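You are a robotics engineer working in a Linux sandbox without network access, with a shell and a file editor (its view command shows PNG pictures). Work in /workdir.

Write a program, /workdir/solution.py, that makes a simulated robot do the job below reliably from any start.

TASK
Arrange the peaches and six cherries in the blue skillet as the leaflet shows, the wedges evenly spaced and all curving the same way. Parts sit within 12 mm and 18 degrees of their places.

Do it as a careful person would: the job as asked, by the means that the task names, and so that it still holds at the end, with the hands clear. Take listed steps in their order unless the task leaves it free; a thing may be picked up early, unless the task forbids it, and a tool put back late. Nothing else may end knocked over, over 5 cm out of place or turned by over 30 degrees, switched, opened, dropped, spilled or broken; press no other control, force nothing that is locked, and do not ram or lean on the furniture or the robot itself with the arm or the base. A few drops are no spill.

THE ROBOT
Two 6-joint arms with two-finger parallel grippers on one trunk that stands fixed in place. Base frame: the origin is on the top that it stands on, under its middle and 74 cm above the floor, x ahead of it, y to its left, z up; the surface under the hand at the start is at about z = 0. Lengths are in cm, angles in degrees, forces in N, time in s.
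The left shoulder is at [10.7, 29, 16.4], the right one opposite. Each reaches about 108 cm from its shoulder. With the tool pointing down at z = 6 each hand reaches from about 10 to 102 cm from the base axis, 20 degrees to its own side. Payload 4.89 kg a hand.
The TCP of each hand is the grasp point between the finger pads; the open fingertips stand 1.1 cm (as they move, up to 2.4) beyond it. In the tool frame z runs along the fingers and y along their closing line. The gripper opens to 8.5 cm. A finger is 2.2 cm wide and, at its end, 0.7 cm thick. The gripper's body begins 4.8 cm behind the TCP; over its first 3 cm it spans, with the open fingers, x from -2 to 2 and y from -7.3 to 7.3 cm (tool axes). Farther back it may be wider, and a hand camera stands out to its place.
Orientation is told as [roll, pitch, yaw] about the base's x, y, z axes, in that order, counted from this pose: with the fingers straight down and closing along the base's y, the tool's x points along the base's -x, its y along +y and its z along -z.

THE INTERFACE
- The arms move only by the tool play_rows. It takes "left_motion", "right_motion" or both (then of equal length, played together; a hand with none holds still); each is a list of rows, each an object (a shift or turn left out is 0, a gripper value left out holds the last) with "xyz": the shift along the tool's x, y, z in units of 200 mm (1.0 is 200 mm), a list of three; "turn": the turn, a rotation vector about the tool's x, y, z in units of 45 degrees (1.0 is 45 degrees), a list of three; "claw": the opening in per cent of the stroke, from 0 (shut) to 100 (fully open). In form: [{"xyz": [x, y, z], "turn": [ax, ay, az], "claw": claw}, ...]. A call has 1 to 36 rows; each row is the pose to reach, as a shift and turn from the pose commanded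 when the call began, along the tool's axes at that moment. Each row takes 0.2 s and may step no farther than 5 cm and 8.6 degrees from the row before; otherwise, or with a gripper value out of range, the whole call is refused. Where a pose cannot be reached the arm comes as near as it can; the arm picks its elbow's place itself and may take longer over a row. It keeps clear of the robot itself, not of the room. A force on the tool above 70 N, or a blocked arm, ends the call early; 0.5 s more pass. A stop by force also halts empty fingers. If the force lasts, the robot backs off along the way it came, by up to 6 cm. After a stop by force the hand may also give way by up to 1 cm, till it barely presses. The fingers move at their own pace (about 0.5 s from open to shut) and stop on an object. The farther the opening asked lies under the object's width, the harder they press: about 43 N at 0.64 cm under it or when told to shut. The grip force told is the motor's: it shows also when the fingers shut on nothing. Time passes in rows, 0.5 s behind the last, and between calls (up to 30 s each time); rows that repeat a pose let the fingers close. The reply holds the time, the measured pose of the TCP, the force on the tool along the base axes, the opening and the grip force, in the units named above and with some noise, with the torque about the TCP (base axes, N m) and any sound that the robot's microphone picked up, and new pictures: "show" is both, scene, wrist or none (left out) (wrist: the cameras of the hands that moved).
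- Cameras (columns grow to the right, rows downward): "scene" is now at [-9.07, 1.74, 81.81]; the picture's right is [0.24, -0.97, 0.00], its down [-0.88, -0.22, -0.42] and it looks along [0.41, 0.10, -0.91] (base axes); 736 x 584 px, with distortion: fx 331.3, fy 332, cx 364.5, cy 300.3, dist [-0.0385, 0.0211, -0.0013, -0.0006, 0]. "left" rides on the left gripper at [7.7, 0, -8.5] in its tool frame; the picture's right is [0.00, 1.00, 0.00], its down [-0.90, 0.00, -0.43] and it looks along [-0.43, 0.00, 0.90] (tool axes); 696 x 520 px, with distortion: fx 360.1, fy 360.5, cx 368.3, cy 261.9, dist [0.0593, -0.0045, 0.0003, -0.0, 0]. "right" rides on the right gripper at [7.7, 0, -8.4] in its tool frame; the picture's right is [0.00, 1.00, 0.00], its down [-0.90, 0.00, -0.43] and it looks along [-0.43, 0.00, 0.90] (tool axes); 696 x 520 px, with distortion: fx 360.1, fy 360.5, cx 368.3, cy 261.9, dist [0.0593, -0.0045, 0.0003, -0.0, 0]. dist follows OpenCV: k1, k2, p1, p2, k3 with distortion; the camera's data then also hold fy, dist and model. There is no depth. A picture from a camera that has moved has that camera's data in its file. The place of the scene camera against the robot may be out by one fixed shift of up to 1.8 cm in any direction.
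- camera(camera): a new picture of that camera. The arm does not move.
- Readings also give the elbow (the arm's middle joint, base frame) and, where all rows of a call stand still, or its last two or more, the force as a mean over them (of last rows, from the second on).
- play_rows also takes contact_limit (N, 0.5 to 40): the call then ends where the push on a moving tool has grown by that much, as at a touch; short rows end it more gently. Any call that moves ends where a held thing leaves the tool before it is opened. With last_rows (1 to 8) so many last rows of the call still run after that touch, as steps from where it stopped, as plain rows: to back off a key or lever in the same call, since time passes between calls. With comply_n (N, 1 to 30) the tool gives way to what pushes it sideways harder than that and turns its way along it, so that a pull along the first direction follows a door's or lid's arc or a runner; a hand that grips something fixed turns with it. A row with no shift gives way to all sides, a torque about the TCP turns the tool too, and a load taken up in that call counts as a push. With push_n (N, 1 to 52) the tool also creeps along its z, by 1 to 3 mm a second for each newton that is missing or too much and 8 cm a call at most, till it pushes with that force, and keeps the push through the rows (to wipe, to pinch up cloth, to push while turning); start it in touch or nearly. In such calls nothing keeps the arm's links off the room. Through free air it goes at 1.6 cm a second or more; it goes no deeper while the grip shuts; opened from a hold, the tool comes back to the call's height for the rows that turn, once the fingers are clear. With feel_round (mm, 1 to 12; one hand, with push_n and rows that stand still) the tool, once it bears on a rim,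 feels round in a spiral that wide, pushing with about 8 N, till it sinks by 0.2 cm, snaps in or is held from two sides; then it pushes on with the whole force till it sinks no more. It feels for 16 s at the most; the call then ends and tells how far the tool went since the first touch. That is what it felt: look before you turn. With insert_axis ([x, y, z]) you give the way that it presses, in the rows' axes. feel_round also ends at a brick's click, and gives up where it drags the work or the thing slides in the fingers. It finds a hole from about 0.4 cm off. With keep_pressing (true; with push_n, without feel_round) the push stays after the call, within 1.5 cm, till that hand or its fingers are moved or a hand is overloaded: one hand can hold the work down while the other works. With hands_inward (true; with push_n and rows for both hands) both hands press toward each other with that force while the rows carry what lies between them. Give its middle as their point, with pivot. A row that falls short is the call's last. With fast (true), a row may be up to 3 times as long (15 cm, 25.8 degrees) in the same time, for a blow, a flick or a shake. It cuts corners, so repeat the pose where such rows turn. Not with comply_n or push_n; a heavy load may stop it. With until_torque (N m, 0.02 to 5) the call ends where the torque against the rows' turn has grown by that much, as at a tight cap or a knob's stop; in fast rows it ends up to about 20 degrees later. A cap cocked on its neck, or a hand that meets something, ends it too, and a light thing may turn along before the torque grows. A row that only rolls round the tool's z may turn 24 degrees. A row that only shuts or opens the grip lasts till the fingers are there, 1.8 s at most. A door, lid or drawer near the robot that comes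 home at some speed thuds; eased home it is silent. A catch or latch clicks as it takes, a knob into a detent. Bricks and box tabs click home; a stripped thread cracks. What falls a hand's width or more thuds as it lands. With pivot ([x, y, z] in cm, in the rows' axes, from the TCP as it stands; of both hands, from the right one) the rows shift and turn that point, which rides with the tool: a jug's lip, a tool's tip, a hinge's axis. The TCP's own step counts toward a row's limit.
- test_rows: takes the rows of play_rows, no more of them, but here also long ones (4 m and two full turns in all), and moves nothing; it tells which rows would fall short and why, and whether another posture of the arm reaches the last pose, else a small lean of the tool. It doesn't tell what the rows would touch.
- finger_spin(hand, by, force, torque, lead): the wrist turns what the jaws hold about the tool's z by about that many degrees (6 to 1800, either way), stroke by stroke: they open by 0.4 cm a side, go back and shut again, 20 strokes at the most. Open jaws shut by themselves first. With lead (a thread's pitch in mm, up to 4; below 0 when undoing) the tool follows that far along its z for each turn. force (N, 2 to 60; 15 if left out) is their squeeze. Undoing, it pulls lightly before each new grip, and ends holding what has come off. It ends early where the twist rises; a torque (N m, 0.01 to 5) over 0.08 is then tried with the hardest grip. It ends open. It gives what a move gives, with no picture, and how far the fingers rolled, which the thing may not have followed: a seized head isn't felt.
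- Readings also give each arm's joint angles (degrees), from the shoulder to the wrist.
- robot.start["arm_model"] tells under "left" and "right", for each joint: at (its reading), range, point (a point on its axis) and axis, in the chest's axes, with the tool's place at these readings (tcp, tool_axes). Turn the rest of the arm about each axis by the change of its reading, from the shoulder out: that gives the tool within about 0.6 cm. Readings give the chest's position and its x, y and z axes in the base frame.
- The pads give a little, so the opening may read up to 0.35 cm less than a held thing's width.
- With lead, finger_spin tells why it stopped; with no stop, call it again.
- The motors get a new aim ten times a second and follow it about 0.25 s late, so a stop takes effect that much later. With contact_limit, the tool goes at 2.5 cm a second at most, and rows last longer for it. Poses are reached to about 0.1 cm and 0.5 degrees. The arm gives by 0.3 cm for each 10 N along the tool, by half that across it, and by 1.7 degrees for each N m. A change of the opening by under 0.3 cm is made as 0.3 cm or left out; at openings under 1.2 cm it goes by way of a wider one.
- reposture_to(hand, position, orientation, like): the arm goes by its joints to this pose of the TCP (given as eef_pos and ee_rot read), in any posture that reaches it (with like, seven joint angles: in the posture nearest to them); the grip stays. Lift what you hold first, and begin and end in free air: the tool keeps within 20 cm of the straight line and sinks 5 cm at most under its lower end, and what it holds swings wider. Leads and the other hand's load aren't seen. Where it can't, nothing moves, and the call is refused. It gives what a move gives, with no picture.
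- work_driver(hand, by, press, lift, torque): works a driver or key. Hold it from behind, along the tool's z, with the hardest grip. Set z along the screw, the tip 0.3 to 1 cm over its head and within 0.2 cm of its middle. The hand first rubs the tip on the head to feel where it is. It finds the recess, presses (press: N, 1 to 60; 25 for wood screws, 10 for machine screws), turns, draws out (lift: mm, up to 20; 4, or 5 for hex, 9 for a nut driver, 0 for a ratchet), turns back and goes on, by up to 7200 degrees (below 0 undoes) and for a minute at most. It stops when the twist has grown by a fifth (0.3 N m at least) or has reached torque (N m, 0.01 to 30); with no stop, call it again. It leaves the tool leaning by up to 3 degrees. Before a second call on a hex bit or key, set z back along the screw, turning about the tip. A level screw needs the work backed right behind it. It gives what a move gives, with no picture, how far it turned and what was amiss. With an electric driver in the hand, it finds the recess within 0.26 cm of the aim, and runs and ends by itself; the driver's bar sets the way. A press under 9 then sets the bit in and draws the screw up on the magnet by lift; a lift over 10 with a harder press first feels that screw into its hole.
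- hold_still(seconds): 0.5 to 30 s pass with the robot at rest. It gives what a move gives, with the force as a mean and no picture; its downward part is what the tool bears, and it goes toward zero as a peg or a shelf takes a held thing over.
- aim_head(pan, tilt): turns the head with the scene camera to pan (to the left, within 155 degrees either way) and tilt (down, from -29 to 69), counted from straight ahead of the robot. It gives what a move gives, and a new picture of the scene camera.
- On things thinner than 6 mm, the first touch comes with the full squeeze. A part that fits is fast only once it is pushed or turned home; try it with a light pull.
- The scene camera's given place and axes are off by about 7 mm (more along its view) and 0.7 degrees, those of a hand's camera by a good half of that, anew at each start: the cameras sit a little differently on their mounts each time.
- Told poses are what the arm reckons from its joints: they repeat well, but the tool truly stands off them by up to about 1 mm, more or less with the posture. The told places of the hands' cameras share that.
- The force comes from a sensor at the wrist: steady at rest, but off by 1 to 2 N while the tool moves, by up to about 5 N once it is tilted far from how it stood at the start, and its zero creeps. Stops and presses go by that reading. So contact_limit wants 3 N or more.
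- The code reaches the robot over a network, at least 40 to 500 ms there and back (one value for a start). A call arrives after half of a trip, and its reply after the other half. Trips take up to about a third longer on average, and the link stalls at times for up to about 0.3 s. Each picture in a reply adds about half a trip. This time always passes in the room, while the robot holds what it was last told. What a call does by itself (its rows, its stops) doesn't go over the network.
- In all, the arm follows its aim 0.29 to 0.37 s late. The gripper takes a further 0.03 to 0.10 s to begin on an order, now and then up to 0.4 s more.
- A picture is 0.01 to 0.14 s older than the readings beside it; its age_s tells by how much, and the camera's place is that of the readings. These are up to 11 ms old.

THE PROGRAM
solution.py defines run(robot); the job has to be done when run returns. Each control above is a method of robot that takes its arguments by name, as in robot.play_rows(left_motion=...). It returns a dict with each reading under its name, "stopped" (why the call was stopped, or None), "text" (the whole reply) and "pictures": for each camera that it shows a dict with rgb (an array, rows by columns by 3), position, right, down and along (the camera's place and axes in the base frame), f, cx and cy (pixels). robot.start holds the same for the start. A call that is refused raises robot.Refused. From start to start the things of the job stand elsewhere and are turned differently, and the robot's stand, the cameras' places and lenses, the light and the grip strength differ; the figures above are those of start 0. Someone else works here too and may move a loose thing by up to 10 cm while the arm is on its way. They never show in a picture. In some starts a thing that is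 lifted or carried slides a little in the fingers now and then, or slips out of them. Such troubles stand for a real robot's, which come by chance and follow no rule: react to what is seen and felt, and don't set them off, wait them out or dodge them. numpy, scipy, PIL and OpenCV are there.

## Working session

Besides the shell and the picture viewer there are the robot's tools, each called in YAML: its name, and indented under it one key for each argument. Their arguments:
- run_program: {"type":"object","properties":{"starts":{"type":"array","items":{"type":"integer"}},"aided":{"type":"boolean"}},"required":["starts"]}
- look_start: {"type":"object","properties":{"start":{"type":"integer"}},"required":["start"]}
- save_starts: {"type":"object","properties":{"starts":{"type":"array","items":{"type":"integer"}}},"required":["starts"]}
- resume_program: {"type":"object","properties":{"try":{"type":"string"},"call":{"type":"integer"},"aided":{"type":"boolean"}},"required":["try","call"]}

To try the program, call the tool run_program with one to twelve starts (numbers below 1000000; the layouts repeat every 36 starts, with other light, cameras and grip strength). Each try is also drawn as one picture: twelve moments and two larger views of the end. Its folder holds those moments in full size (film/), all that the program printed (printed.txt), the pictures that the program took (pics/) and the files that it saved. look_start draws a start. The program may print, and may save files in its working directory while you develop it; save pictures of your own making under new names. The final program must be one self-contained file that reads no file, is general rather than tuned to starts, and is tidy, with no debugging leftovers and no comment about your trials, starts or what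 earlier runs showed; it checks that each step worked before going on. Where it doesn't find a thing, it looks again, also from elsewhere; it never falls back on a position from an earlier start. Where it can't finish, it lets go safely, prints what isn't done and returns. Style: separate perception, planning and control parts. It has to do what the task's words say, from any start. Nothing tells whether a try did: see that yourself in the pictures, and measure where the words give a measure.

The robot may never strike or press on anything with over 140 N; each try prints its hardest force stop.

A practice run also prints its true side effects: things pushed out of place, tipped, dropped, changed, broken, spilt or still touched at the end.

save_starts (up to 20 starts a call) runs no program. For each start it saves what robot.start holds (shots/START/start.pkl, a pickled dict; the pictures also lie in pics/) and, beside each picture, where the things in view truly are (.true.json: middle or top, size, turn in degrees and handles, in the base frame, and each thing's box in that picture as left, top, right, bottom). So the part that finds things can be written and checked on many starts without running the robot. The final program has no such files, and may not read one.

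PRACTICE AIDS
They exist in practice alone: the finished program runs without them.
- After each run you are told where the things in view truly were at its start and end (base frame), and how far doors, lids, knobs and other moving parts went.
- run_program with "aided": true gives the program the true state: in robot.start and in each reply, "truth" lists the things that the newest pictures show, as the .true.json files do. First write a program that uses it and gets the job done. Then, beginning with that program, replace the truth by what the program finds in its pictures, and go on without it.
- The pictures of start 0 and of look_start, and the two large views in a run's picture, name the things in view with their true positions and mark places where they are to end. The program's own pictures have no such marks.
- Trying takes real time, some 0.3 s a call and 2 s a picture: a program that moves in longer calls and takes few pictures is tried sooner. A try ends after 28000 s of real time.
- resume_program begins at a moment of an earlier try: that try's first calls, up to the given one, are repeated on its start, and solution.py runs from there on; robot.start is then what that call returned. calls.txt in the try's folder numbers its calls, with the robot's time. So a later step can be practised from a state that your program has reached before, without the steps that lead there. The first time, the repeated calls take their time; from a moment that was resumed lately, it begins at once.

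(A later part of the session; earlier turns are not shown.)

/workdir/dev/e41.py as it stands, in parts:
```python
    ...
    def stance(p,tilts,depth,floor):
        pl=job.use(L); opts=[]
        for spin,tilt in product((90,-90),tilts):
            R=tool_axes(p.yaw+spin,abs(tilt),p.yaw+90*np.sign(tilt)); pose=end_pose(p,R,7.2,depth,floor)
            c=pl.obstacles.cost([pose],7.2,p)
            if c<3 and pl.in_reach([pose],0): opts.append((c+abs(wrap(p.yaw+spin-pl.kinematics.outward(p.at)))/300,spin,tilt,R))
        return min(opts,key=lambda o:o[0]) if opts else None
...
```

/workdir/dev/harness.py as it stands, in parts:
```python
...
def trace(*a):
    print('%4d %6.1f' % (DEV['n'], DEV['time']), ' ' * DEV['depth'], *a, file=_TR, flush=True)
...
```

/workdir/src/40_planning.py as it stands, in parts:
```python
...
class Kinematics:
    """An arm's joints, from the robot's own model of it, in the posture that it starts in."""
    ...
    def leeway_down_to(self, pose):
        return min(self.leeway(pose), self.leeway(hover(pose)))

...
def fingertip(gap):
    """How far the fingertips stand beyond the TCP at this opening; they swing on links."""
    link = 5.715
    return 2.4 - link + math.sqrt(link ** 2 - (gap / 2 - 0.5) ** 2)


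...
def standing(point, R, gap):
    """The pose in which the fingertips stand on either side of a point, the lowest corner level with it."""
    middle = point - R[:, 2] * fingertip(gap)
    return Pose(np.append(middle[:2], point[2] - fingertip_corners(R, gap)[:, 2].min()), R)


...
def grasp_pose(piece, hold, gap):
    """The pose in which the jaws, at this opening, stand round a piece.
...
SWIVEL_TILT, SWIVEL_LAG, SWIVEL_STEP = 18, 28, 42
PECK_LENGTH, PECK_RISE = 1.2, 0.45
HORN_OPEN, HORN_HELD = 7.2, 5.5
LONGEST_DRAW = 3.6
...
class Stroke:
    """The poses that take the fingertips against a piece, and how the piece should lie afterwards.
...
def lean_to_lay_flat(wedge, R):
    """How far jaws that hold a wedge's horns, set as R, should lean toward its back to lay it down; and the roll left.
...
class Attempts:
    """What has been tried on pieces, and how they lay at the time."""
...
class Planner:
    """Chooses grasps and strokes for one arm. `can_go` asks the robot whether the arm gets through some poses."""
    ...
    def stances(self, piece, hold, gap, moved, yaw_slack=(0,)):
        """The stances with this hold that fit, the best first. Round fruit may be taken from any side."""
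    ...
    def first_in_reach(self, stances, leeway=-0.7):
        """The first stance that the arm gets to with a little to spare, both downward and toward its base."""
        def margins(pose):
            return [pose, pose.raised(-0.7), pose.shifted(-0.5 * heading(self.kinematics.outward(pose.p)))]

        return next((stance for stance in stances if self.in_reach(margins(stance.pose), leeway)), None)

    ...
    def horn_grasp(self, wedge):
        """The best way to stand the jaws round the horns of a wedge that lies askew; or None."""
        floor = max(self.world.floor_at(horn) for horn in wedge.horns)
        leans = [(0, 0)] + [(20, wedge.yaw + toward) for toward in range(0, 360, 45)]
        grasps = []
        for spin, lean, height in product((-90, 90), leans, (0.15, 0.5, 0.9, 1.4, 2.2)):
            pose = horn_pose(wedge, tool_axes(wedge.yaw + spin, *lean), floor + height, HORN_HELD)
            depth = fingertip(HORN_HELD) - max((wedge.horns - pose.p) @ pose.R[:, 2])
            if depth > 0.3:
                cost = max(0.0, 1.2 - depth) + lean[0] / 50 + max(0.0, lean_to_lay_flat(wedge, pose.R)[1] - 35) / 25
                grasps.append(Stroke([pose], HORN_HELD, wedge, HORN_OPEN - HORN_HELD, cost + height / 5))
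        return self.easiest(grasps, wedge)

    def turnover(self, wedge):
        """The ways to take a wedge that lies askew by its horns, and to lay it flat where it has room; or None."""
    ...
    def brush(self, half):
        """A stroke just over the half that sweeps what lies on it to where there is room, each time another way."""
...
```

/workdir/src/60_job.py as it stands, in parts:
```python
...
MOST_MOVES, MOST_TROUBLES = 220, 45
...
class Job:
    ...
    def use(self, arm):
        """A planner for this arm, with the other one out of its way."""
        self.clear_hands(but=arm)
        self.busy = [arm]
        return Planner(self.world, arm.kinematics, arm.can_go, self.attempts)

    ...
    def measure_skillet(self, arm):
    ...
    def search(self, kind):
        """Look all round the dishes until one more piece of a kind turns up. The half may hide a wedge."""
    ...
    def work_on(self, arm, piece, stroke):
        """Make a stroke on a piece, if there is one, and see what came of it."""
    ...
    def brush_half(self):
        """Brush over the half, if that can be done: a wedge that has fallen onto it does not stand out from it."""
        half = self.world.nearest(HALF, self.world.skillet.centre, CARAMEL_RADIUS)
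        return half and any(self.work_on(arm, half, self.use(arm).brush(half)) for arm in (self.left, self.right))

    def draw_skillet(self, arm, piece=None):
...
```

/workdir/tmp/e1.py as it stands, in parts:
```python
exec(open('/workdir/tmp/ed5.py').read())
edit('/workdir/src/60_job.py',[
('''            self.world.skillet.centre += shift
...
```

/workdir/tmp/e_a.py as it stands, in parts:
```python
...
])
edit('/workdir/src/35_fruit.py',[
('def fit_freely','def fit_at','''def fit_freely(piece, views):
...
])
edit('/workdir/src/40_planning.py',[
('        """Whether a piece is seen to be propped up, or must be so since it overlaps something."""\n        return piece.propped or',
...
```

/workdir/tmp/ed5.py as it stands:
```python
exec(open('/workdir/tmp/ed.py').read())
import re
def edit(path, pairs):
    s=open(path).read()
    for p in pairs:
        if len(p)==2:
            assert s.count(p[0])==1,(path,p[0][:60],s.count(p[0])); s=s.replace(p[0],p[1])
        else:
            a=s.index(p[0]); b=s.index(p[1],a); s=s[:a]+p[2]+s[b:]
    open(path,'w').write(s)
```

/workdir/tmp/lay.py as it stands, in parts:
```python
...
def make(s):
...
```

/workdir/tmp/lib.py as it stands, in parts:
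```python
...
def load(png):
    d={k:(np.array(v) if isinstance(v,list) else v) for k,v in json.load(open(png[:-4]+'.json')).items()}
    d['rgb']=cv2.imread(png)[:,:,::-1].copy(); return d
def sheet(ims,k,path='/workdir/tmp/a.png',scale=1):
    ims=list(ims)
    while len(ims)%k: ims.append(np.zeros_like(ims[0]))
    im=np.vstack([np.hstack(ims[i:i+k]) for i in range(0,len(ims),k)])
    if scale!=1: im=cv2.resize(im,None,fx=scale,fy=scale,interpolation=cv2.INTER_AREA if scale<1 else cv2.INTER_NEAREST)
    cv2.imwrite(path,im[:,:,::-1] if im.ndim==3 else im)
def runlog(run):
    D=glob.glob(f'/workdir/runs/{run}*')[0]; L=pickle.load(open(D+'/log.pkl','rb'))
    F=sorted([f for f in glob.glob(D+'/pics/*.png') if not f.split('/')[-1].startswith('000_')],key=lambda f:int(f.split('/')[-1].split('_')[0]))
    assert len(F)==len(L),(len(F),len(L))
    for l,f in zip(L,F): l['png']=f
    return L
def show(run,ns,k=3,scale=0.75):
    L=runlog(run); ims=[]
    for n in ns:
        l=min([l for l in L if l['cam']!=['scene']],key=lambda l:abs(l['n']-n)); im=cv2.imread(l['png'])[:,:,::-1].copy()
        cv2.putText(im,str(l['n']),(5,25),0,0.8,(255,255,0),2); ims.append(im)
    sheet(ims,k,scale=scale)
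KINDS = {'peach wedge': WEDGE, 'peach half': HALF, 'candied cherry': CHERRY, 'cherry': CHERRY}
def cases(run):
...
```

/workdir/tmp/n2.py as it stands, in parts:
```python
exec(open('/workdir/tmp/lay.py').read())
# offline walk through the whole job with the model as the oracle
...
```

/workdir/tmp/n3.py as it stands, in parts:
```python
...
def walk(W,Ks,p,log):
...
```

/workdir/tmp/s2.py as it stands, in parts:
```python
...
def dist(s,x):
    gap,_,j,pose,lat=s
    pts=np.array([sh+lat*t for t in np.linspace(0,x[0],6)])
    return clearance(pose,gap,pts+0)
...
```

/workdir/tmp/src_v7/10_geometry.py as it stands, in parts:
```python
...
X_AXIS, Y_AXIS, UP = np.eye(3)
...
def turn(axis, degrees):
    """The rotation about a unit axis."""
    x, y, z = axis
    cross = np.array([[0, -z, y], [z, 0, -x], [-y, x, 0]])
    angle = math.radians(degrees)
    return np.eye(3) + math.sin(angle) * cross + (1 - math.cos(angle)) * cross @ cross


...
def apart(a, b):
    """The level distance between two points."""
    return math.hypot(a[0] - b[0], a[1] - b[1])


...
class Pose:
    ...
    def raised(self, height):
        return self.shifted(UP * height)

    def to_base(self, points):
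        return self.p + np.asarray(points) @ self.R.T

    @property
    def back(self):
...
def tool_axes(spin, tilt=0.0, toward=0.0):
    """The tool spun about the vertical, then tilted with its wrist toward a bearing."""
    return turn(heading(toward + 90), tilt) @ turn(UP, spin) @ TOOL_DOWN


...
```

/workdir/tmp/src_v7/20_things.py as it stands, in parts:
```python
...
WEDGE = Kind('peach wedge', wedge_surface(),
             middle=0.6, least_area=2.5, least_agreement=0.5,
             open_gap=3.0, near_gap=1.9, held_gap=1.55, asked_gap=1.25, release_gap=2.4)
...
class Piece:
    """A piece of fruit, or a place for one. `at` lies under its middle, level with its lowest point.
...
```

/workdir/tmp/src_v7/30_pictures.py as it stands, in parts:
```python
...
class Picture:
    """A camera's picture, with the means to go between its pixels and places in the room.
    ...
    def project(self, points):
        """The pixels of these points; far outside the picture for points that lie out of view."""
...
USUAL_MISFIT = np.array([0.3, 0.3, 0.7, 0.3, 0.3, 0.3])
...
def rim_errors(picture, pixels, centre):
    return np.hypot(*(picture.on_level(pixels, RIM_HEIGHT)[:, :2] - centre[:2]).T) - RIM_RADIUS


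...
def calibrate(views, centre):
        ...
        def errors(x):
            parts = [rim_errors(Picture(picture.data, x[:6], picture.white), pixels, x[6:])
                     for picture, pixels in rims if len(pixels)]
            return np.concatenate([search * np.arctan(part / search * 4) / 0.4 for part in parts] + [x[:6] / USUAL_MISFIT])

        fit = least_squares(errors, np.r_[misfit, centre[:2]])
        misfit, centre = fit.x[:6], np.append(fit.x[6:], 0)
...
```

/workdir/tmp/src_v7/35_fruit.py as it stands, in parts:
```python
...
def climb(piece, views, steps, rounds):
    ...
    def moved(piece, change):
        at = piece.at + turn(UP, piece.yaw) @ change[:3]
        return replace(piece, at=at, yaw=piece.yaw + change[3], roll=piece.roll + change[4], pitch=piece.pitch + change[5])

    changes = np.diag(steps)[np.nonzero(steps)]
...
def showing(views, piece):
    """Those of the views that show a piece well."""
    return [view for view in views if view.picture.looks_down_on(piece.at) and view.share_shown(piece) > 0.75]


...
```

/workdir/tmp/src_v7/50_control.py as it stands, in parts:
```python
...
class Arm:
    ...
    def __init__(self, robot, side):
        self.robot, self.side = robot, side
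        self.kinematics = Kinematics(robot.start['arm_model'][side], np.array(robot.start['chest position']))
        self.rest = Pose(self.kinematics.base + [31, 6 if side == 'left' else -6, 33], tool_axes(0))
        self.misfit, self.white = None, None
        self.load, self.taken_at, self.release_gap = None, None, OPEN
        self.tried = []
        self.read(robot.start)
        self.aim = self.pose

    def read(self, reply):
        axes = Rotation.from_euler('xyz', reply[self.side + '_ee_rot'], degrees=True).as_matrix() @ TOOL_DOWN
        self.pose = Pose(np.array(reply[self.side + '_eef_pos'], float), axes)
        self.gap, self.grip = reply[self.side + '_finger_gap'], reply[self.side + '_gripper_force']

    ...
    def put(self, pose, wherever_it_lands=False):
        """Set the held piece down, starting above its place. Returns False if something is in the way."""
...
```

```bash
cd /workdir; awk '$1>=319 && $1<=415' runs/057_start12/trace.txt | grep -v "count\|herry" | cut -c1-150 | head -90; python3 - <<'E'
exec(open('tmp/lib.py').read())
show('057_start12',[300,305,345,375,405,435],k=3,scale=0.7)
E
```

```text
 319  420.2     turn_over left wedge[25.7  -3.93  0.9 ]/-125 roll -85 pitch 18
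 323  430.8      . l 21 [25.13 -3.83 10.97] gap 7.22 grip 0.1 F [-0.2 -1.   0. ]  
 323  430.8      take_by_horns P[25.08 -3.86  2.99]
 324  435.1       . l 8 [25.13 -3.83  3.15] gap 7.22 grip 0.1 F [ 0.6 -0.5  0.3]  
 325  436.2       . l 1 [25.14 -3.84  2.97] gap 7.22 grip 0.2 F [-0.2 -0.7  0.1]  
 326  437.6       . l 1 [25.14 -3.83  2.96] gap 6.33 grip 0.1 F [ 0.  -0.8  0.1]  
 327  438.7       . l 1 [25.14 -3.83  2.96] gap 5.99 grip 0.2 F [-0.1 -0.6  0. ]  
 328  440.4       . l 1 [25.14 -3.83  2.98] gap 5.81 grip 1.4 F [-0.2 -0.5  0.8]  
 329  441.6       . l 1 [25.15 -3.83  3.04] gap 5.59 grip 5.8 F [-0.3 -0.5  1.4]  
 330  443.6       . l 5 [25.1  -3.78 11.03] gap 5.59 grip 5.2 F [ 0.  -0.1 -0.5]  
 332  446.0      . l 6 [23.   -3.75 11.04] gap 5.59 grip 4.0 F [ 0.  -0.3  1.5]  
 332  446.0      put P[23.01 -3.81  3.25]
 333  450.3       . l 8 [23.01 -3.74  3.23] gap 5.59 grip 4.5 F [ 0.2 -0.3  1.9]  
 334  451.6       . l 1 [23.   -3.73  3.22] gap 7.22 grip 0.1 F [ 0.5 -0.2  2. ]  
 335  453.6       . l 5 [22.99 -3.76 11.  ] gap 7.22 grip 0.1 F [0.6 0.  1.7]  
 335  453.6      examine left [24.  -4.5  0.9]
 338  462.6       . l 36 [21.81  0.78 14.84] gap 8.51 grip 0.1 F [ 0.7 -0.6 -0.1]  
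 339  465.5       . l 10 [21.46  2.05 16.02] gap 8.51 grip 0.1 F [ 0.  -0.6 -0.2]  
 343  468.6       . l 5 [ 17.94 -11.06  15.97] gap 8.51 grip 0.0 F [-0.1 -0.7 -0.8]  
 347  471.8       . l 5 [32.96 -5.31 15.98] gap 8.51 grip 0.1 F [-0.1 -1.  -0.7]  
 348  471.8         seen  half[30.07 -8.33  0.9 ]/55 err 0.15 0 tilt 0 z 2.1
 348  471.8         seen wedge[25.16 -4.48  1.02]/74 roll -110 pitch -18 err 0.09 0 tilt 90 z 2.1
 348  471.8   advance 1 <10> (wedge[25.16 -4.48  1.02]/74 roll -110 pitch -18)
 348  471.8    bring left 1 <10> (wedge[25.16 -4.48  1.02]/74 roll -110 pitch -18)
 348  471.8     -> False
 348  471.8    free left (wedge[25.16 -4.48  1.02]/74 roll -110 pitch -18) <10>
 350  471.8     turn_over left wedge[25.16 -4.48  1.02]/74 roll -110 pitch -18
 354  481.9      . l 21 [25.18 -4.74 11.02] gap 7.22 grip 0.0 F [ 0.4 -0.9  0.7]  
 354  481.9      take_by_horns P[25.18 -4.84  3.25]
 355  486.1       . l 8 [25.21 -4.75  3.47] gap 7.22 grip 0.1 F [0.2 0.1 1.4]  
 356  487.3       . l 1 [25.19 -4.76  3.3 ] gap 7.22 grip 0.0 F [ 0.2 -0.2  1. ]  
 357  488.6       . l 1 [25.18 -4.75  3.29] gap 6.33 grip 0.1 F [ 0.4 -0.1  1.1]  
 358  490.4       . l 1 [25.19 -4.75  3.28] gap 5.99 grip 0.1 F [ 0.1 -0.6  1.1]  
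 359  492.3       . l 1 [25.18 -4.76  3.3 ] gap 5.77 grip 0.9 F [ 0.2 -0.5  1.5]  
 360  493.7       . l 1 [25.17 -4.76  3.32] gap 5.55 grip 5.0 F [-0.3 -0.7  1.8]  
 361  495.6       . l 5 [25.21 -4.79 11.01] gap 5.55 grip 4.1 F [ 0.1 -0.8  0.4]  
 363  500.7      . l 19 [26.73 -0.29 11.01] gap 5.55 grip 4.8 F [ 1.3 -1.9  1.1]  
 363  500.7      put P[26.7  -0.33  3.25]
 364  505.0       . l 8 [26.72 -0.26  3.3 ] gap 5.55 grip 4.2 F [ 1.1 -1.6  1.6]  
 365  506.3       . l 1 [26.72 -0.26  3.29] gap 7.22 grip 0.2 F [ 1.1 -1.2  1.9]  
 366  508.2       . l 5 [26.73 -0.26 11.  ] gap 7.22 grip 0.0 F [ 1.6 -1.3  1.7]  
 366  508.2      examine left [27.  -1.5  0.9]
 369  511.4       . l 7 [23.99  4.83 15.95] gap 8.51 grip 0.1 F [ 0.3 -1.1 -0.2]  
 373  514.6       . l 5 [21.55 -8.59 15.99] gap 8.51 grip 0.0 F [ 0.7  0.2 -0.5]  
 377  517.7       . l 5 [36.05 -1.57 15.98] gap 8.51 grip 0.1 F [ 0.1 -1.  -0.4]  
 378  517.7         seen  half[30.05 -8.36  0.9 ]/55 err 0.17 0 tilt 0 z 2.1
 378  517.7         seen wedge[27.   -2.99  0.9 ]/21 roll -75 pitch 15 err 0.11 180 tilt 120 z 2.1
 378  517.7   advance 1 <10> (wedge[27.   -2.99  0.9 ]/21 roll -75 pitch 15)
 378  517.7    bring left 1 <10> (wedge[27.   -2.99  0.9 ]/21 roll -75 pitch 15)
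 378  517.7     -> False
 378  517.7    free left (wedge[27.   -2.99  0.9 ]/21 roll -75 pitch 15) <10>
 380  517.7     turn_over left wedge[27.   -2.99  0.9 ]/21 roll -75 pitch 15
 384  529.1      . l 26 [27.45 -3.54 10.97] gap 7.22 grip 0.0 F [ 0.1 -0.9 -0.3]  
 384  529.1      take_by_horns P[27.46 -3.57  2.99]
 385  533.4       . l 8 [27.47 -3.55  3.14] gap 7.22 grip 0.0 F [ 0.  -0.3  0.1]  
 386  534.5       . l 1 [27.47 -3.54  2.94] gap 7.22 grip 0.1 F [-0.3 -1.2  0.2]  
 387  535.9       . l 1 [27.47 -3.54  2.93] gap 6.33 grip 0.0 F [-0.2 -0.9  0.4]  
 388  537.6       . l 1 [27.47 -3.54  2.93] gap 5.99 grip 0.1 F [-0.6 -1.   0.1]  
 389  539.4       . l 1 [27.46 -3.54  2.96] gap 5.81 grip 1.0 F [-0.4 -0.8  0.4]  
 390  540.5       . l 1 [27.46 -3.56  2.99] gap 5.59 grip 5.1 F [-0.8 -0.9  1.9]  
 391  542.4       . l 5 [27.4  -3.52 10.97] gap 5.59 grip 5.4 F [ 0.2 -1.1 -0.6]  
 393  548.9      . l 26 [26.62 -0.31 11.  ] gap 5.59 grip 5.0 F [ 1.5 -1.7  1.5]  
 393  548.9      put P[26.57 -0.37  3.25]
 394  553.2       . l 8 [26.6  -0.32  3.25] gap 5.59 grip 5.0 F [ 1.  -1.4  1.7]  
 395  554.5       . l 1 [26.6  -0.31  3.24] gap 7.25 grip 0.1 F [ 1.  -1.5  1.9]  
 396  556.4       . l 5 [26.62 -0.34 10.96] gap 7.25 grip 0.0 F [ 1.8 -1.7  1.4]  
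 396  556.4      examine left [27.  -1.5  0.9]
 399  559.5       . l 6 [23.99  4.9  16.  ] gap 8.51 grip 0.1 F [ 0.  -0.4 -0.9]  
 403  562.7       . l 5 [21.54 -8.57 15.94] gap 8.51 grip 0.0 F [-0.6 -1.1 -0.4]  
 407  565.8       . l 5 [36.03 -1.55 15.95] gap 8.51 grip 0.1 F [ 0.9 -0.9 -0.7]  
 408  565.8         seen  half[30.05 -8.36  0.9 ]/55 err 0.17 0 tilt 0 z 2.1
 408  565.8         seen wedge[28.66 -1.37  1.02]/75 roll -110 pitch 18 err 0.08 0 tilt 90 z 2.1
 408  565.8   advance 1 <10> (wedge[28.66 -1.37  1.02]/75 roll -110 pitch 18)
 408  565.8    bring left 1 <10> (wedge[28.66 -1.37  1.02]/75 roll -110 pitch 18)
 408  565.8     -> False
 408  565.8    free left (wedge[28.66 -1.37  1.02]/75 roll -110 pitch 18) <10>
 410  565.8     turn_over left wedge[28.66 -1.37  1.02]/75 roll -110 pitch 18
 414  576.8      . l 21 [28.87 -1.04 10.92] gap 7.25 grip 0.0 F [ 0.1 -0.5  1.2]  
 414  576.8      take_by_horns P[28.87 -1.07  3.25]
 415  581.0       . l 8 [28.9  -1.06  3.41] gap 7.25 grip 0.2 F [ 0.3 -0.2  1.2]  
```

View /workdir/tmp/a.png

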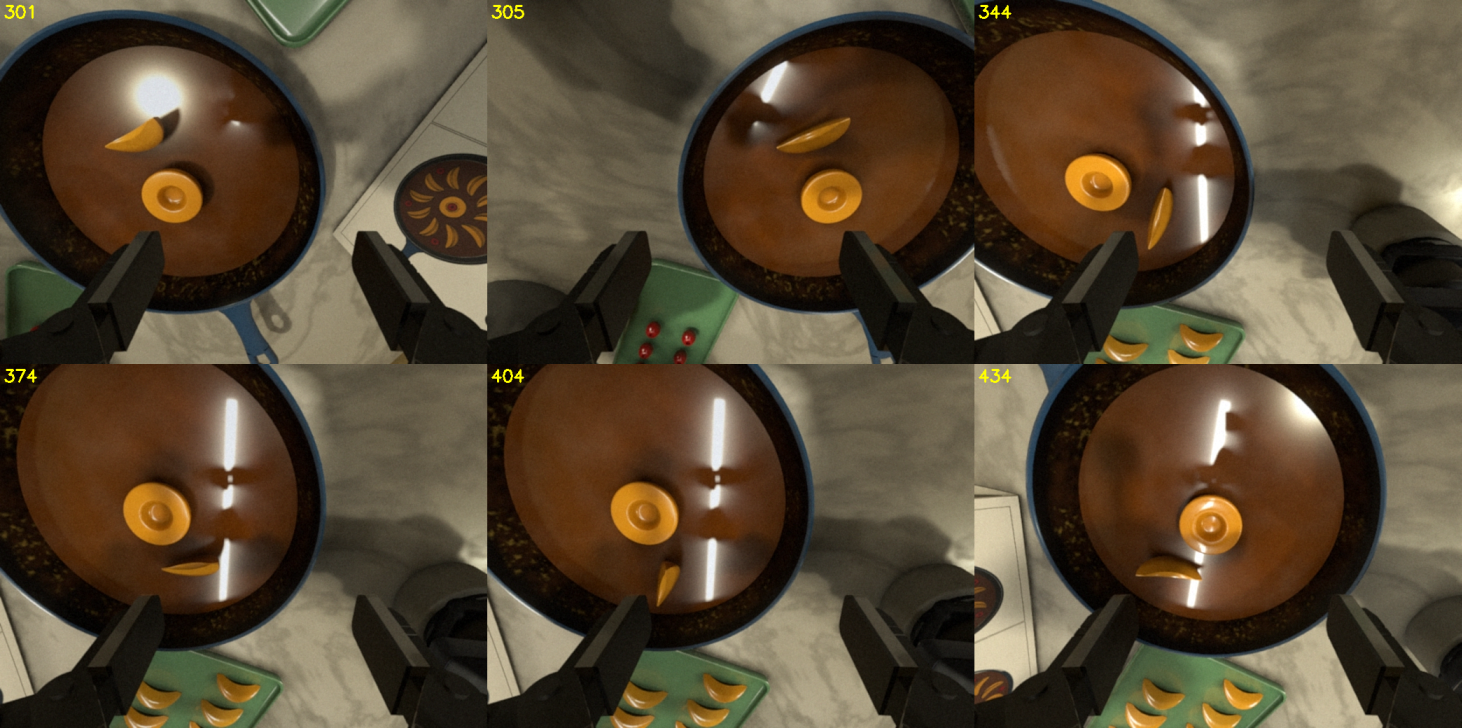

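```bash
cd /workdir; cat > tmp/to.py <<'E'
import re,glob,math,numpy as np
def nums(s): return [float(v) for v in re.findall(r'-?\d+\.?\d*',s)]
rows=[]
for f in sorted(glob.glob('runs/0[45]*/trace.txt')):
    L=open(f).read().split('\n')
    for i,l in enumerate(L):
        m=re.search(r'turn_over (\w+) wedge\[(.*?)\]/(-?\d+) roll (-?\d+) pitch (-?\d+)',l)
        if not m: continue
        seg=[]
        for x in L[i+1:i+60]:
            if 'turn_over' in x or ' advance ' in x: break
            seg.append(x)
        tb=next((x for x in seg if 'take_by_horns' in x),None); put=next((x for x in seg if re.search(r'\d +put P',x)),None); ex=next((x for x in seg if 'examine' in x),None)
        if not(tb and put and ex): continue
        w=nums(m[2]); yaw=int(m[3]); P=nums(tb[tb.index('P['):]); Q=nums(put[put.index('P['):]); E=nums(ex[ex.index('['):])
        lean=math.degrees(math.asin(min(1,math.dist(Q[:2],E[:2])/1.94)))
        g=[float(re.search(r'grip ([\d.]+)',x)[1]) for x in seg if ' . ' in x and 'grip' in x]
        prev=[x for x in L[max(0,i-40):i] if 'seen wedge' in x and math.dist(nums(x[x.index('['):])[:2],w[:2])<0.3]
        seen=[x for x in seg if 'seen wedge' in x and math.dist(nums(x[x.index('['):])[:2],E[:2])<4]
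        t=lambda x:(re.search(r'tilt (\d+)',x) or [0,'?'])[1]
        s=min(seen,key=lambda x:math.dist(nums(x[x.index('['):])[:2],E[:2]),default='')
        back=np.array([-math.sin(math.radians(yaw)),math.cos(math.radians(yaw))])
        tt=[float(x.split()[1]) for x in (tb,put)]
        print(f[5:16],l.split()[0],'roll',m[4],'true',t(prev[-1]) if prev else '?','pickz %.2f off %.2f'%(P[2]-w[2],(np.array(P[:2])-w[:2])@back),'lean %.0f'%lean,'floor',E[2],'grip %.1f'%max(g),'dt %.0f'%(tt[1]-tt[0]),'->',t(s), 'BOAT' if t(s) in('60','90','120') else '')
E
python3 tmp/to.py
```

```text
053_start0/ 397 roll -50 true 161 pickz 2.84 off -1.00 lean 50 floor 0.5 grip 5.5 dt 14 -> 154 
053_start15 908 roll -45 true 169 pickz 2.09 off -1.02 lean 45 floor 0.5 grip 4.3 dt 13 -> 155 
053_start15 1029 roll -85 true 121 pickz 2.70 off -0.41 lean 55 floor 0.5 grip 4.3 dt 14 -> ? 
053_start15 1132 roll -85 true 60 pickz 3.42 off -0.26 lean 55 floor 0.5 grip 5.0 dt 19 -> 25 
054_start30 1602 roll -85 true 60 pickz 2.09 off -0.55 lean 55 floor 0.5 grip 4.5 dt 18 -> 25 
056_start12 187 roll -80 true 120 pickz 3.07 off -0.82 lean 55 floor 0.5 grip 8.6 dt 16 -> 155 
056_start12 372 roll -105 true 90 pickz 3.22 off -0.20 lean 55 floor 0.5 grip 8.2 dt 16 -> 155 
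056_start12 855 roll -85 true ? pickz 3.42 off -0.84 lean 55 floor 0.5 grip 9.0 dt 23 -> 155 
056_start24 136 roll -75 true 120 pickz 3.07 off -0.92 lean 38 floor 0.9 grip 4.9 dt 13 -> 155 
056_start24 898 roll -80 true 60 pickz 3.07 off -0.44 lean 55 floor 0.5 grip 5.1 dt 15 -> 25 
056_start6/ 208 roll -110 true 90 pickz 2.84 off -0.10 lean 55 floor 0.5 grip 4.6 dt 15 -> 25 
056_start6/ 331 roll -110 true 90 pickz 2.84 off -0.10 lean 55 floor 0.5 grip 5.9 dt 17 -> 25 
056_start6/ 515 roll -85 true 120 pickz 2.44 off -0.56 lean 55 floor 0.5 grip 8.0 dt 17 -> 155 
056_start6/ 799 roll -110 true 90 pickz 2.09 off -0.10 lean 55 floor 0.5 grip 3.8 dt 16 -> 120 BOAT
057_start1/ 265 roll -110 true 90 pickz 3.07 off 0.09 lean 38 floor 0.9 grip 5.3 dt 15 -> 155 
057_start1/ 376 roll -110 true 90 pickz 3.07 off 0.10 lean 38 floor 0.9 grip 5.8 dt 15 -> 155 
057_start1/ 484 roll -105 true 90 pickz 2.09 off -0.19 lean 55 floor 0.5 grip 5.7 dt 16 -> ? 
057_start1/ 626 roll -80 true 120 pickz 3.07 off -0.84 lean 55 floor 0.5 grip 4.3 dt 12 -> 155 
057_start1/ 761 roll -115 true 90 pickz 2.09 off -0.01 lean 55 floor 0.5 grip 6.1 dt 15 -> 60 BOAT
057_start12 319 roll -85 true 120 pickz 2.09 off -0.55 lean 38 floor 0.9 grip 5.8 dt 15 -> 90 BOAT
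057_start12 350 roll -110 true 90 pickz 2.23 off -0.12 lean 39 floor 0.9 grip 5.0 dt 19 -> 120 BOAT
057_start12 380 roll -75 true 120 pickz 2.09 off -0.71 lean 39 floor 0.9 grip 5.4 dt 20 -> 90 BOAT
057_start12 410 roll -110 true 90 pickz 2.23 off -0.13 lean 39 floor 0.9 grip 4.7 dt 17 -> 90 BOAT
057_start12 440 roll -110 true 90 pickz 2.35 off -0.07 lean 39 floor 0.9 grip 4.7 dt 21 -> 60 BOAT
057_start12 470 roll -70 true 60 pickz 2.09 off -0.78 lean 39 floor 0.9 grip 4.8 dt 18 -> 90 BOAT
057_start12 509 roll -110 true 90 pickz 2.35 off -0.08 lean 38 floor 0.9 grip 5.1 dt 17 -> 60 BOAT
057_start12 539 roll -70 true 60 pickz 2.09 off -0.78 lean 39 floor 0.9 grip 5.4 dt 18 -> 90 BOAT
057_start12 573 roll -110 true 90 pickz 2.23 off -0.12 lean 39 floor 0.9 grip 4.6 dt 19 -> 60 BOAT
057_start12 604 roll -70 true 60 pickz 2.09 off -0.77 lean 39 floor 0.9 grip 5.0 dt 18 -> 90 BOAT
057_start12 643 roll -115 true 90 pickz 2.35 off 0.02 lean 39 floor 0.9 grip 3.9 dt 21 -> 25 
057_start5/ 589 roll -85 true 120 pickz 3.10 off -0.26 lean 55 floor 0.5 grip 5.1 dt 15 -> 155 
```

```bash
cd /workdir; python3 - <<'E'
exec(open('tmp/lib.py').read())
ims=[]
for run,ns in (('057_start1',[112,140,161,182,203,224]),('057_start5',[510,535,539,543,556,560])):
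    L=runlog(run)
    for n in ns:
        l=min([l for l in L if l['cam']!=['scene']],key=lambda l:abs(l['n']-n)); im=cv2.imread(l['png'])[:,:,::-1].copy()
        a=l['arms'][l['cam'][0]]; pic=Picture(load(l['png']),a['misfit'],a['white']); c=pic.project(l['world']['centre']+UP*3).astype(int)
        im=cv2.copyMakeBorder(im,100,100,100,100,0)[c[1]:c[1]+200,c[0]:c[0]+200].copy(); cv2.putText(im,str(l['n']),(5,15),0,0.5,(255,255,0),1); ims.append(im)
        print(l['n'],[(t['centre'],t['yaw'],t.get('tilt')) for t in l['truth'] if t['name']=='peach wedge' and apart(t['centre'],l['world']['centre'])<5])
sheet(ims,6,scale=1.2)
E
```

```text
113 [([34.0, 6.8, 3.8], -83.0, 25)]
138 []
159 []
180 []
201 []
222 []
511 [([35.4, 1.5, 3.8], -164.0, 25)]
536 [([39.6, 1.4, 2.1], -129.0, 120)]
540 [([39.6, 1.4, 2.1], -129.0, 120)]
544 [([39.6, 1.4, 2.1], -129.0, 120)]
557 [([39.6, 1.4, 2.1], -129.0, 120)]
561 [([39.6, 1.4, 2.1], -129.0, 120)]
```

View /workdir/tmp/a.png

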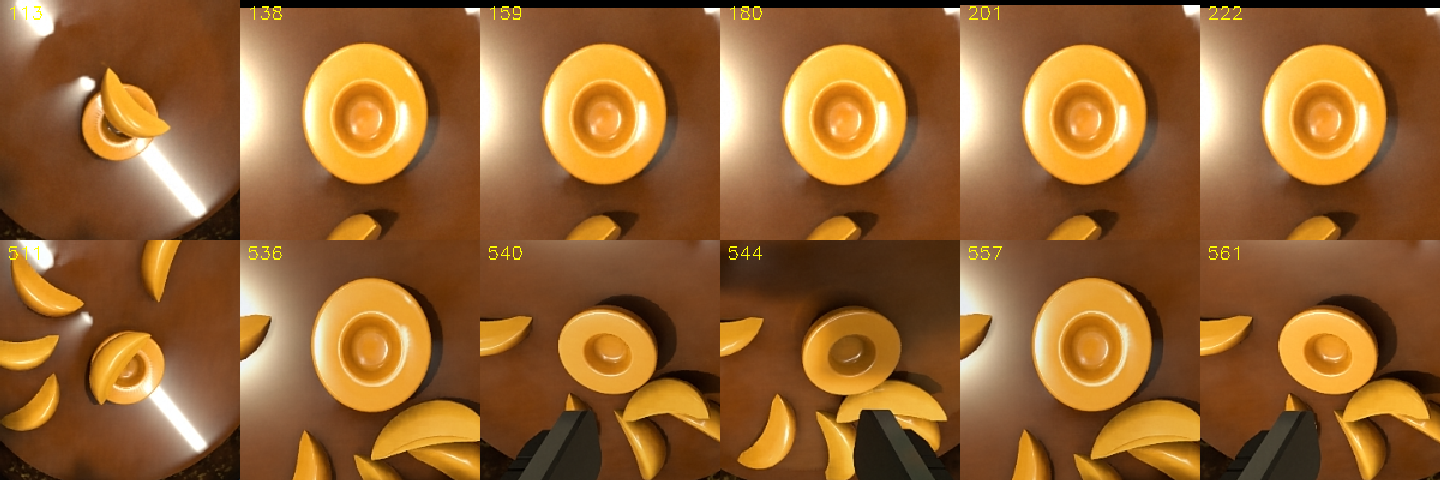

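```bash
cd /workdir; cat > tmp/edit_a.py <<'E'
exec(open('/workdir/tmp/ed5.py').read())
edit('/workdir/src/40_planning.py',[
('''        """The best way to stand the jaws round the horns of a wedge that lies askew; or None."""
''','''        """The best way to stand the jaws round the horns of a wedge that lies askew; or None.

        The horns belong near the fingertips, so that the floor rolls the wedge over as it is laid down.
        """
'''),
('''(0.15, 0.5, 0.9, 1.4, 2.2)):''','''(0.15, 0.5, 0.9, 1.2, 1.6, 2.2)):'''),
('''                cost = max(0.0, 1.2 - depth) + lean[0] / 50 + max(0.0, lean_to_lay_flat(wedge, pose.R)[1] - 35) / 25
                grasps.append(Stroke([pose], HORN_HELD, wedge, HORN_OPEN - HORN_HELD, cost + height / 5))
''','''                cost = abs(depth - HORN_DEPTH) + lean[0] / 50 + max(0.0, lean_to_lay_flat(wedge, pose.R)[1] - 35) / 25
                grasps.append(Stroke([pose], HORN_HELD, wedge, HORN_OPEN - HORN_HELD, cost))
'''),
('HORN_OPEN, HORN_HELD = 7.2, 5.5','HORN_OPEN, HORN_HELD, HORN_DEPTH = 7.2, 5.5, 1.2')])
edit('/workdir/src/60_job.py',[
('''        return half and any(self.work_on(arm, half, self.use(arm).brush(half)) for arm in (self.left, self.right))
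''','''        if half and any(self.work_on(arm, half, self.use(arm).brush(half)) for arm in (self.left, self.right)):
            self.measure_skillet(self.busy[0])
''')])
E
python3 tmp/edit_a.py; cat > tmp/hb.py <<'E'
exec(open('/workdir/tmp/lay.py').read())
S,W=make(12); K=Kinematics(S['arm_model']['left'],np.array(S['chest position']))
ok=lambda ps: all(K.leeway_down_to(p)>0 for p in ps)
C=W.skillet.centre
for roll,pitch,yaw in product((-115,-110,-85,-70),(0,18),(20,74,-125)):
    w=Piece(WEDGE,C+[-4,4,0.9],yaw,roll,pitch,True); W2=replace(W,pieces=W.pieces+[w])
    pl=Planner(W2,K,ok,Attempts()); pick,put=pl.turnover(w); p=pick.poses[0]; q=put.poses[0]
    h=(w.horns-p.p)@p.R; hz=q.to_base(h)[:,2]-put.outcome.at[2]
    print(roll,pitch,yaw,'pickz %.2f lean %.0f depths'%(p.p[2]-0.9,math.degrees(math.acos(p.back[2]))),fingertip(5.5)-h[:,2],'put lean %.0f'%math.degrees(math.acos(q.back[2])),'horn heights',hz)
E
python3 tmp/hb.py
```

```text
-115 0 20 pickz 3.10 lean 20 depths [1. 1.] put lean 55 horn heights [1.62 1.62]
-115 0 74 pickz 3.10 lean 20 depths [1. 1.] put lean 55 horn heights [1.62 1.62]
-115 0 -125 pickz 3.10 lean 20 depths [1. 1.] put lean 55 horn heights [1.62 1.62]
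-115 18 20 pickz 2.35 lean 20 depths [2.72 0.98] put lean 55 horn heights [2.35 1.87]
-115 18 74 pickz 2.35 lean 20 depths [2.72 0.98] put lean 55 horn heights [2.35 1.87]
-115 18 -125 pickz 2.35 lean 20 depths [2.72 0.98] put lean 55 horn heights [2.35 1.87]
-110 0 20 pickz 3.10 lean 20 depths [1.02 1.02] put lean 55 horn heights [1.64 1.64]
-110 0 74 pickz 3.10 lean 20 depths [1.02 1.02] put lean 55 horn heights [1.64 1.64]
-110 0 -125 pickz 3.10 lean 20 depths [1.02 1.02] put lean 55 horn heights [1.64 1.64]
-110 18 20 pickz 2.35 lean 20 depths [2.75 1.  ] put lean 55 horn heights [2.37 1.89]
-110 18 74 pickz 2.35 lean 20 depths [2.75 1.  ] put lean 55 horn heights [2.37 1.89]
-110 18 -125 pickz 2.35 lean 20 depths [2.75 1.  ] put lean 55 horn heights [2.37 1.89]
-85 0 20 pickz 3.14 lean 0 depths [1.07 1.07] put lean 55 horn heights [1.67 1.67]
-85 0 74 pickz 3.14 lean 0 depths [1.07 1.07] put lean 55 horn heights [1.67 1.67]
-85 0 -125 pickz 3.14 lean 0 depths [1.07 1.07] put lean 55 horn heights [1.67 1.67]
-85 18 20 pickz 2.09 lean 0 depths [3.1  1.24] put lean 55 horn heights [2.83 1.76]
-85 18 74 pickz 2.09 lean 0 depths [3.1  1.24] put lean 55 horn heights [2.83 1.76]
-85 18 -125 pickz 2.09 lean 0 depths [3.1  1.24] put lean 55 horn heights [2.83 1.76]
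-70 0 20 pickz 2.84 lean 0 depths [1.28 1.28] put lean 55 horn heights [1.79 1.79]
-70 0 74 pickz 2.84 lean 0 depths [1.28 1.28] put lean 55 horn heights [1.79 1.79]
-70 0 -125 pickz 2.84 lean 0 depths [1.28 1.28] put lean 55 horn heights [1.79 1.79]
-70 18 20 pickz 2.09 lean 0 depths [3.02 1.16] put lean 55 horn heights [2.78 1.72]
-70 18 74 pickz 2.09 lean 0 depths [3.02 1.16] put lean 55 horn heights [2.78 1.72]
-70 18 -125 pickz 2.09 lean 0 depths [3.02 1.16] put lean 55 horn heights [2.78 1.72]
```

```bash
cd /workdir; cat > tmp/edit_a.py <<'E'
exec(open('/workdir/tmp/ed5.py').read())
edit('/workdir/src/40_planning.py',[
('''        The horns belong near''','''        Both horns belong near'''),
('''            depth = fingertip(HORN_HELD) - max((wedge.horns - pose.p) @ pose.R[:, 2])
''','''                grasps.append(Stroke([pose], HORN_HELD''','''            depths = fingertip(HORN_HELD) - (wedge.horns - pose.p) @ pose.R[:, 2]
            if depths.min() > 0.3:
                roll_left = lean_to_lay_flat(wedge, pose.R)[1]
                cost = 0.7 * np.abs(depths - HORN_DEPTH).sum() + lean[0] / 50 + max(0.0, roll_left - 35) / 25
''')])
E
python3 tmp/edit_a.py; python3 tmp/hb.py
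```

```text
-115 0 20 pickz 3.10 lean 20 depths [1. 1.] put lean 55 horn heights [1.62 1.62]
-115 0 74 pickz 3.10 lean 20 depths [1. 1.] put lean 55 horn heights [1.62 1.62]
-115 0 -125 pickz 3.10 lean 20 depths [1. 1.] put lean 55 horn heights [1.62 1.62]
-115 18 20 pickz 3.07 lean 20 depths [1.26 0.9 ] put lean 55 horn heights [1.66 1.68]
-115 18 74 pickz 3.07 lean 20 depths [1.26 0.9 ] put lean 55 horn heights [1.66 1.68]
-115 18 -125 pickz 3.07 lean 20 depths [1.26 0.9 ] put lean 55 horn heights [1.66 1.68]
-110 0 20 pickz 3.10 lean 20 depths [1.02 1.02] put lean 55 horn heights [1.64 1.64]
-110 0 74 pickz 3.10 lean 20 depths [1.02 1.02] put lean 55 horn heights [1.64 1.64]
-110 0 -125 pickz 3.10 lean 20 depths [1.02 1.02] put lean 55 horn heights [1.64 1.64]
-110 18 20 pickz 3.07 lean 20 depths [1.28 0.92] put lean 55 horn heights [1.67 1.69]
-110 18 74 pickz 3.07 lean 20 depths [1.28 0.92] put lean 55 horn heights [1.67 1.69]
-110 18 -125 pickz 3.07 lean 20 depths [1.28 0.92] put lean 55 horn heights [1.67 1.69]
-85 0 20 pickz 3.14 lean 0 depths [1.07 1.07] put lean 55 horn heights [1.67 1.67]
-85 0 74 pickz 3.14 lean 0 depths [1.07 1.07] put lean 55 horn heights [1.67 1.67]
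-85 0 -125 pickz 3.14 lean 0 depths [1.07 1.07] put lean 55 horn heights [1.67 1.67]
-85 18 20 pickz 3.15 lean 20 depths [0.95 1.16] put lean 55 horn heights [1.6  1.72]
-85 18 74 pickz 3.15 lean 20 depths [0.95 1.16] put lean 55 horn heights [1.6  1.72]
-85 18 -125 pickz 3.15 lean 20 depths [0.95 1.16] put lean 55 horn heights [1.6  1.72]
-70 0 20 pickz 2.84 lean 0 depths [1.28 1.28] put lean 55 horn heights [1.79 1.79]
-70 0 74 pickz 2.84 lean 0 depths [1.28 1.28] put lean 55 horn heights [1.79 1.79]
-70 0 -125 pickz 2.84 lean 0 depths [1.28 1.28] put lean 55 horn heights [1.79 1.79]
-70 18 20 pickz 3.07 lean 20 depths [1.23 0.87] put lean 55 horn heights [1.87 1.44]
-70 18 74 pickz 3.07 lean 20 depths [1.23 0.87] put lean 55 horn heights [1.65 1.66]
-70 18 -125 pickz 3.07 lean 20 depths [1.23 0.87] put lean 55 horn heights [1.65 1.66]
```

```bash
cd /workdir; cat src/*.py > solution.py; python3 - <<'E'
import ast,re
src=open('solution.py').read(); t=ast.parse(src)
names=set()
for n in ast.walk(t):
    if isinstance(n,(ast.FunctionDef,ast.ClassDef)): names.add(n.name)
    if isinstance(n,ast.Name) and isinstance(n.ctx,ast.Store): names.add(n.id)
    if isinstance(n,ast.Attribute) and isinstance(n.ctx,ast.Store): names.add(n.attr)
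    if isinstance(n,ast.alias): names.add(n.asname or n.name)
    if isinstance(n,ast.arg): names.add(n.arg)
print([n for n in names if len(re.findall(r'\b'+n+r'\b',src))<2])
for f in ast.walk(t):
    if isinstance(f,ast.FunctionDef):
        loads={n.id for n in ast.walk(f) if isinstance(n,ast.Name) and isinstance(n.ctx,ast.Load)}
        st={n.id for n in ast.walk(f) if isinstance(n,ast.Name) and isinstance(n.ctx,ast.Store)}|{a.arg for a in f.args.args}
        u=st-loads-{'_','self'}
        if u: print(f.name,u)
for i,l in enumerate(src.split('\n'),1):
    if len(l)>120: print(i,len(l),l.strip()[:130])
E
```

```text
['to_base']
440 123 return np.concatenate([search * np.arctan(part / search * 4) / 0.4 for part in parts] + [x[:6] / USUAL_MISFIT])
577 123 return replace(piece, at=at, yaw=piece.yaw + change[3], roll=piece.roll + change[4], pitch=piece.pitch + change[5])
660 123 fits = [(gain, piece) for gain, piece in fits if gain > piece.kind.least_area * max(2, len(showing(views, piece)))]
863 121 self.leaflet = np.vstack([far_side + X_AXIS * (0.5 + 0.38 * height) + UP * height for height in range(2, 27, 3)])
932 124 return grasp_pose(self.piece, self.hold, self.piece.kind.held_gap).raised(0.2 if self.piece.kind is WEDGE else 0.05)
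1030 129 poses = [standing(wedge.at + turn(UP, yaw) @ middle, tool_axes(yaw + spin, SWIVEL_TILT, yaw + 90 + sense * (90 - lean)), gap)
1109 125 stances = [] if self.obstacles.entangled(piece, piece) else self.stances(piece, hold, piece.kind.open_gap, piece)
1110 124 self.checked[piece, hold] = self.first_in_reach([stance for stance in stances if stance.cost < 3.7], leeway=0.0)
1643 123 """See from three sides and from near by how the fruit lies about a point, if need be under the skillet's flare."""
1968 121 if sum(troubles.values()) > MOST_TROUBLES or troubles[str(trouble)] > 2 and isinstance(trouble, Impasse):
```

```bash
cd /workdir; cat > tmp/edit_a.py <<'E'
exec(open('/workdir/tmp/ed5.py').read())
edit('/workdir/src/10_geometry.py',[('''    def to_base(self, points):
        return self.p + np.asarray(points) @ self.R.T

''','')])
edit('/workdir/src/30_pictures.py',[
('''            parts = [rim_errors(Picture(picture.data, x[:6], picture.white), pixels, x[6:])
                     for picture, pixels in rims if len(pixels)]
            return np.concatenate([search * np.arctan(part / search * 4) / 0.4 for part in parts] + [x[:6] / USUAL_MISFIT])
''','''            misses = np.concatenate([rim_errors(Picture(picture.data, x[:6], picture.white), pixels, x[6:])
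                                     for picture, pixels in rims if len(pixels)] + [np.zeros(1)])
            return np.r_[search * np.arctan(misses / search * 4) / 0.4, x[:6] / USUAL_MISFIT]
''')])
edit('/workdir/src/30_pictures.py',[
('''            misses = np.concatenate([rim_errors(Picture(picture.data, x[:6], picture.white), pixels, x[6:])
                                     for picture, pixels in rims if len(pixels)] + [np.zeros(1)])
            return np.r_[search * np.arctan(misses / search * 4) / 0.4, x[:6] / USUAL_MISFIT]
''','''            parts = [rim_errors(Picture(picture.data, x[:6], picture.white), pixels, x[6:])
                     for picture, pixels in rims if len(pixels)]
            capped = [search * np.arctan(part / search * 4) / 0.4 for part in parts]
            return np.concatenate(capped + [x[:6] / USUAL_MISFIT])
''')])
edit('/workdir/src/35_fruit.py',[
('''        at = piece.at + turn(UP, piece.yaw) @ change[:3]
        return replace(piece, at=at, yaw=piece.yaw + change[3], roll=piece.roll + change[4], pitch=piece.pitch + change[5])
''','''        return replace(piece, at=piece.at + turn(UP, piece.yaw) @ change[:3],
                       yaw=piece.yaw + change[3], roll=piece.roll + change[4], pitch=piece.pitch + change[5])
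'''),
('''        fits = [(gain, piece) for gain, piece in fits if gain > piece.kind.least_area * max(2, len(showing(views, piece)))]
''','''        fits = [(gain, piece) for gain, piece in fits
                if gain > piece.kind.least_area * max(2, len(showing(views, piece)))]
''')])
edit('/workdir/src/40_planning.py',[
('''        self.leaflet = np.vstack([far_side + X_AXIS * (0.5 + 0.38 * height) + UP * height for height in range(2, 27, 3)])
''','''        self.leaflet = np.vstack([far_side + [0.5 + 0.38 * height, 0, height] for height in range(2, 27, 3)])
'''),
('''        return grasp_pose(self.piece, self.hold, self.piece.kind.held_gap).raised(0.2 if self.piece.kind is WEDGE else 0.05)
''','''        kind = self.piece.kind
        return grasp_pose(self.piece, self.hold, kind.held_gap).raised(0.2 if kind is WEDGE else 0.05)
'''),
('''    poses = [standing(wedge.at + turn(UP, yaw) @ middle, tool_axes(yaw + spin, SWIVEL_TILT, yaw + 90 + sense * (90 - lean)), gap)
''','''    toward = 90 + sense * (90 - lean)
    poses = [standing(wedge.at + turn(UP, yaw) @ middle, tool_axes(yaw + spin, SWIVEL_TILT, yaw + toward), gap)
'''),
('''            stances = [] if self.obstacles.entangled(piece, piece) else self.stances(piece, hold, piece.kind.open_gap, piece)
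            self.checked[piece, hold] = self.first_in_reach([stance for stance in stances if stance.cost < 3.7], leeway=0.0)
''','''            stances = [stance for stance in self.stances(piece, hold, piece.kind.open_gap, piece) if stance.cost < 3.7]
            entangled = self.obstacles.entangled(piece, piece)
            self.checked[piece, hold] = None if entangled else self.first_in_reach(stances, leeway=0.0)
''')])
edit('/workdir/src/60_job.py',[
('''"""See from three sides and from near by how the fruit lies about a point, if need be under the skillet's flare."""''','''"""See from three sides and from near by how the fruit lies about a point, also under the skillet's flare."""'''),
('''                if sum(troubles.values()) > MOST_TROUBLES or troubles[str(trouble)] > 2 and isinstance(trouble, Impasse):
                    return
''','''                hopeless = isinstance(trouble, Impasse) and troubles[str(trouble)] > 2
                if hopeless or sum(troubles.values()) > MOST_TROUBLES:
                    return
''')])
E
python3 tmp/edit_a.py; cat src/*.py > solution.py; python3 -c "import solution"; timeout 500 python3 tmp/n2.py 33 21 7; awk 'length>120' solution.py; mkdir -p tmp/src_v8; cp src/*.py tmp/src_v8/; md5sum solution.py
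```

```text
33 h w s-20 w s-20 w s-40 w s-30 w s-40 w s-25 s-30 w s-25 s-30 w FORK8 s-40 w FORK1 FORK4 s-30 s-30 w c c c c c 14s
21 h w s-20 w s-20 w s-20 w s-20 w s-40 w s-30 s-30 w s-25 s-30 w FORK8 s-20 w c c c c c c 7s
7 h W(2.8,1.3) s-20 w s-20 w s-20 w s-30 w s-40 w s-25 s-30 w s-30 s-30 w FORK8 s-30 w c c c c c c 7s
eedc8ef8b9f78b1cf8a2c2f4ebed1430  solution.py
```

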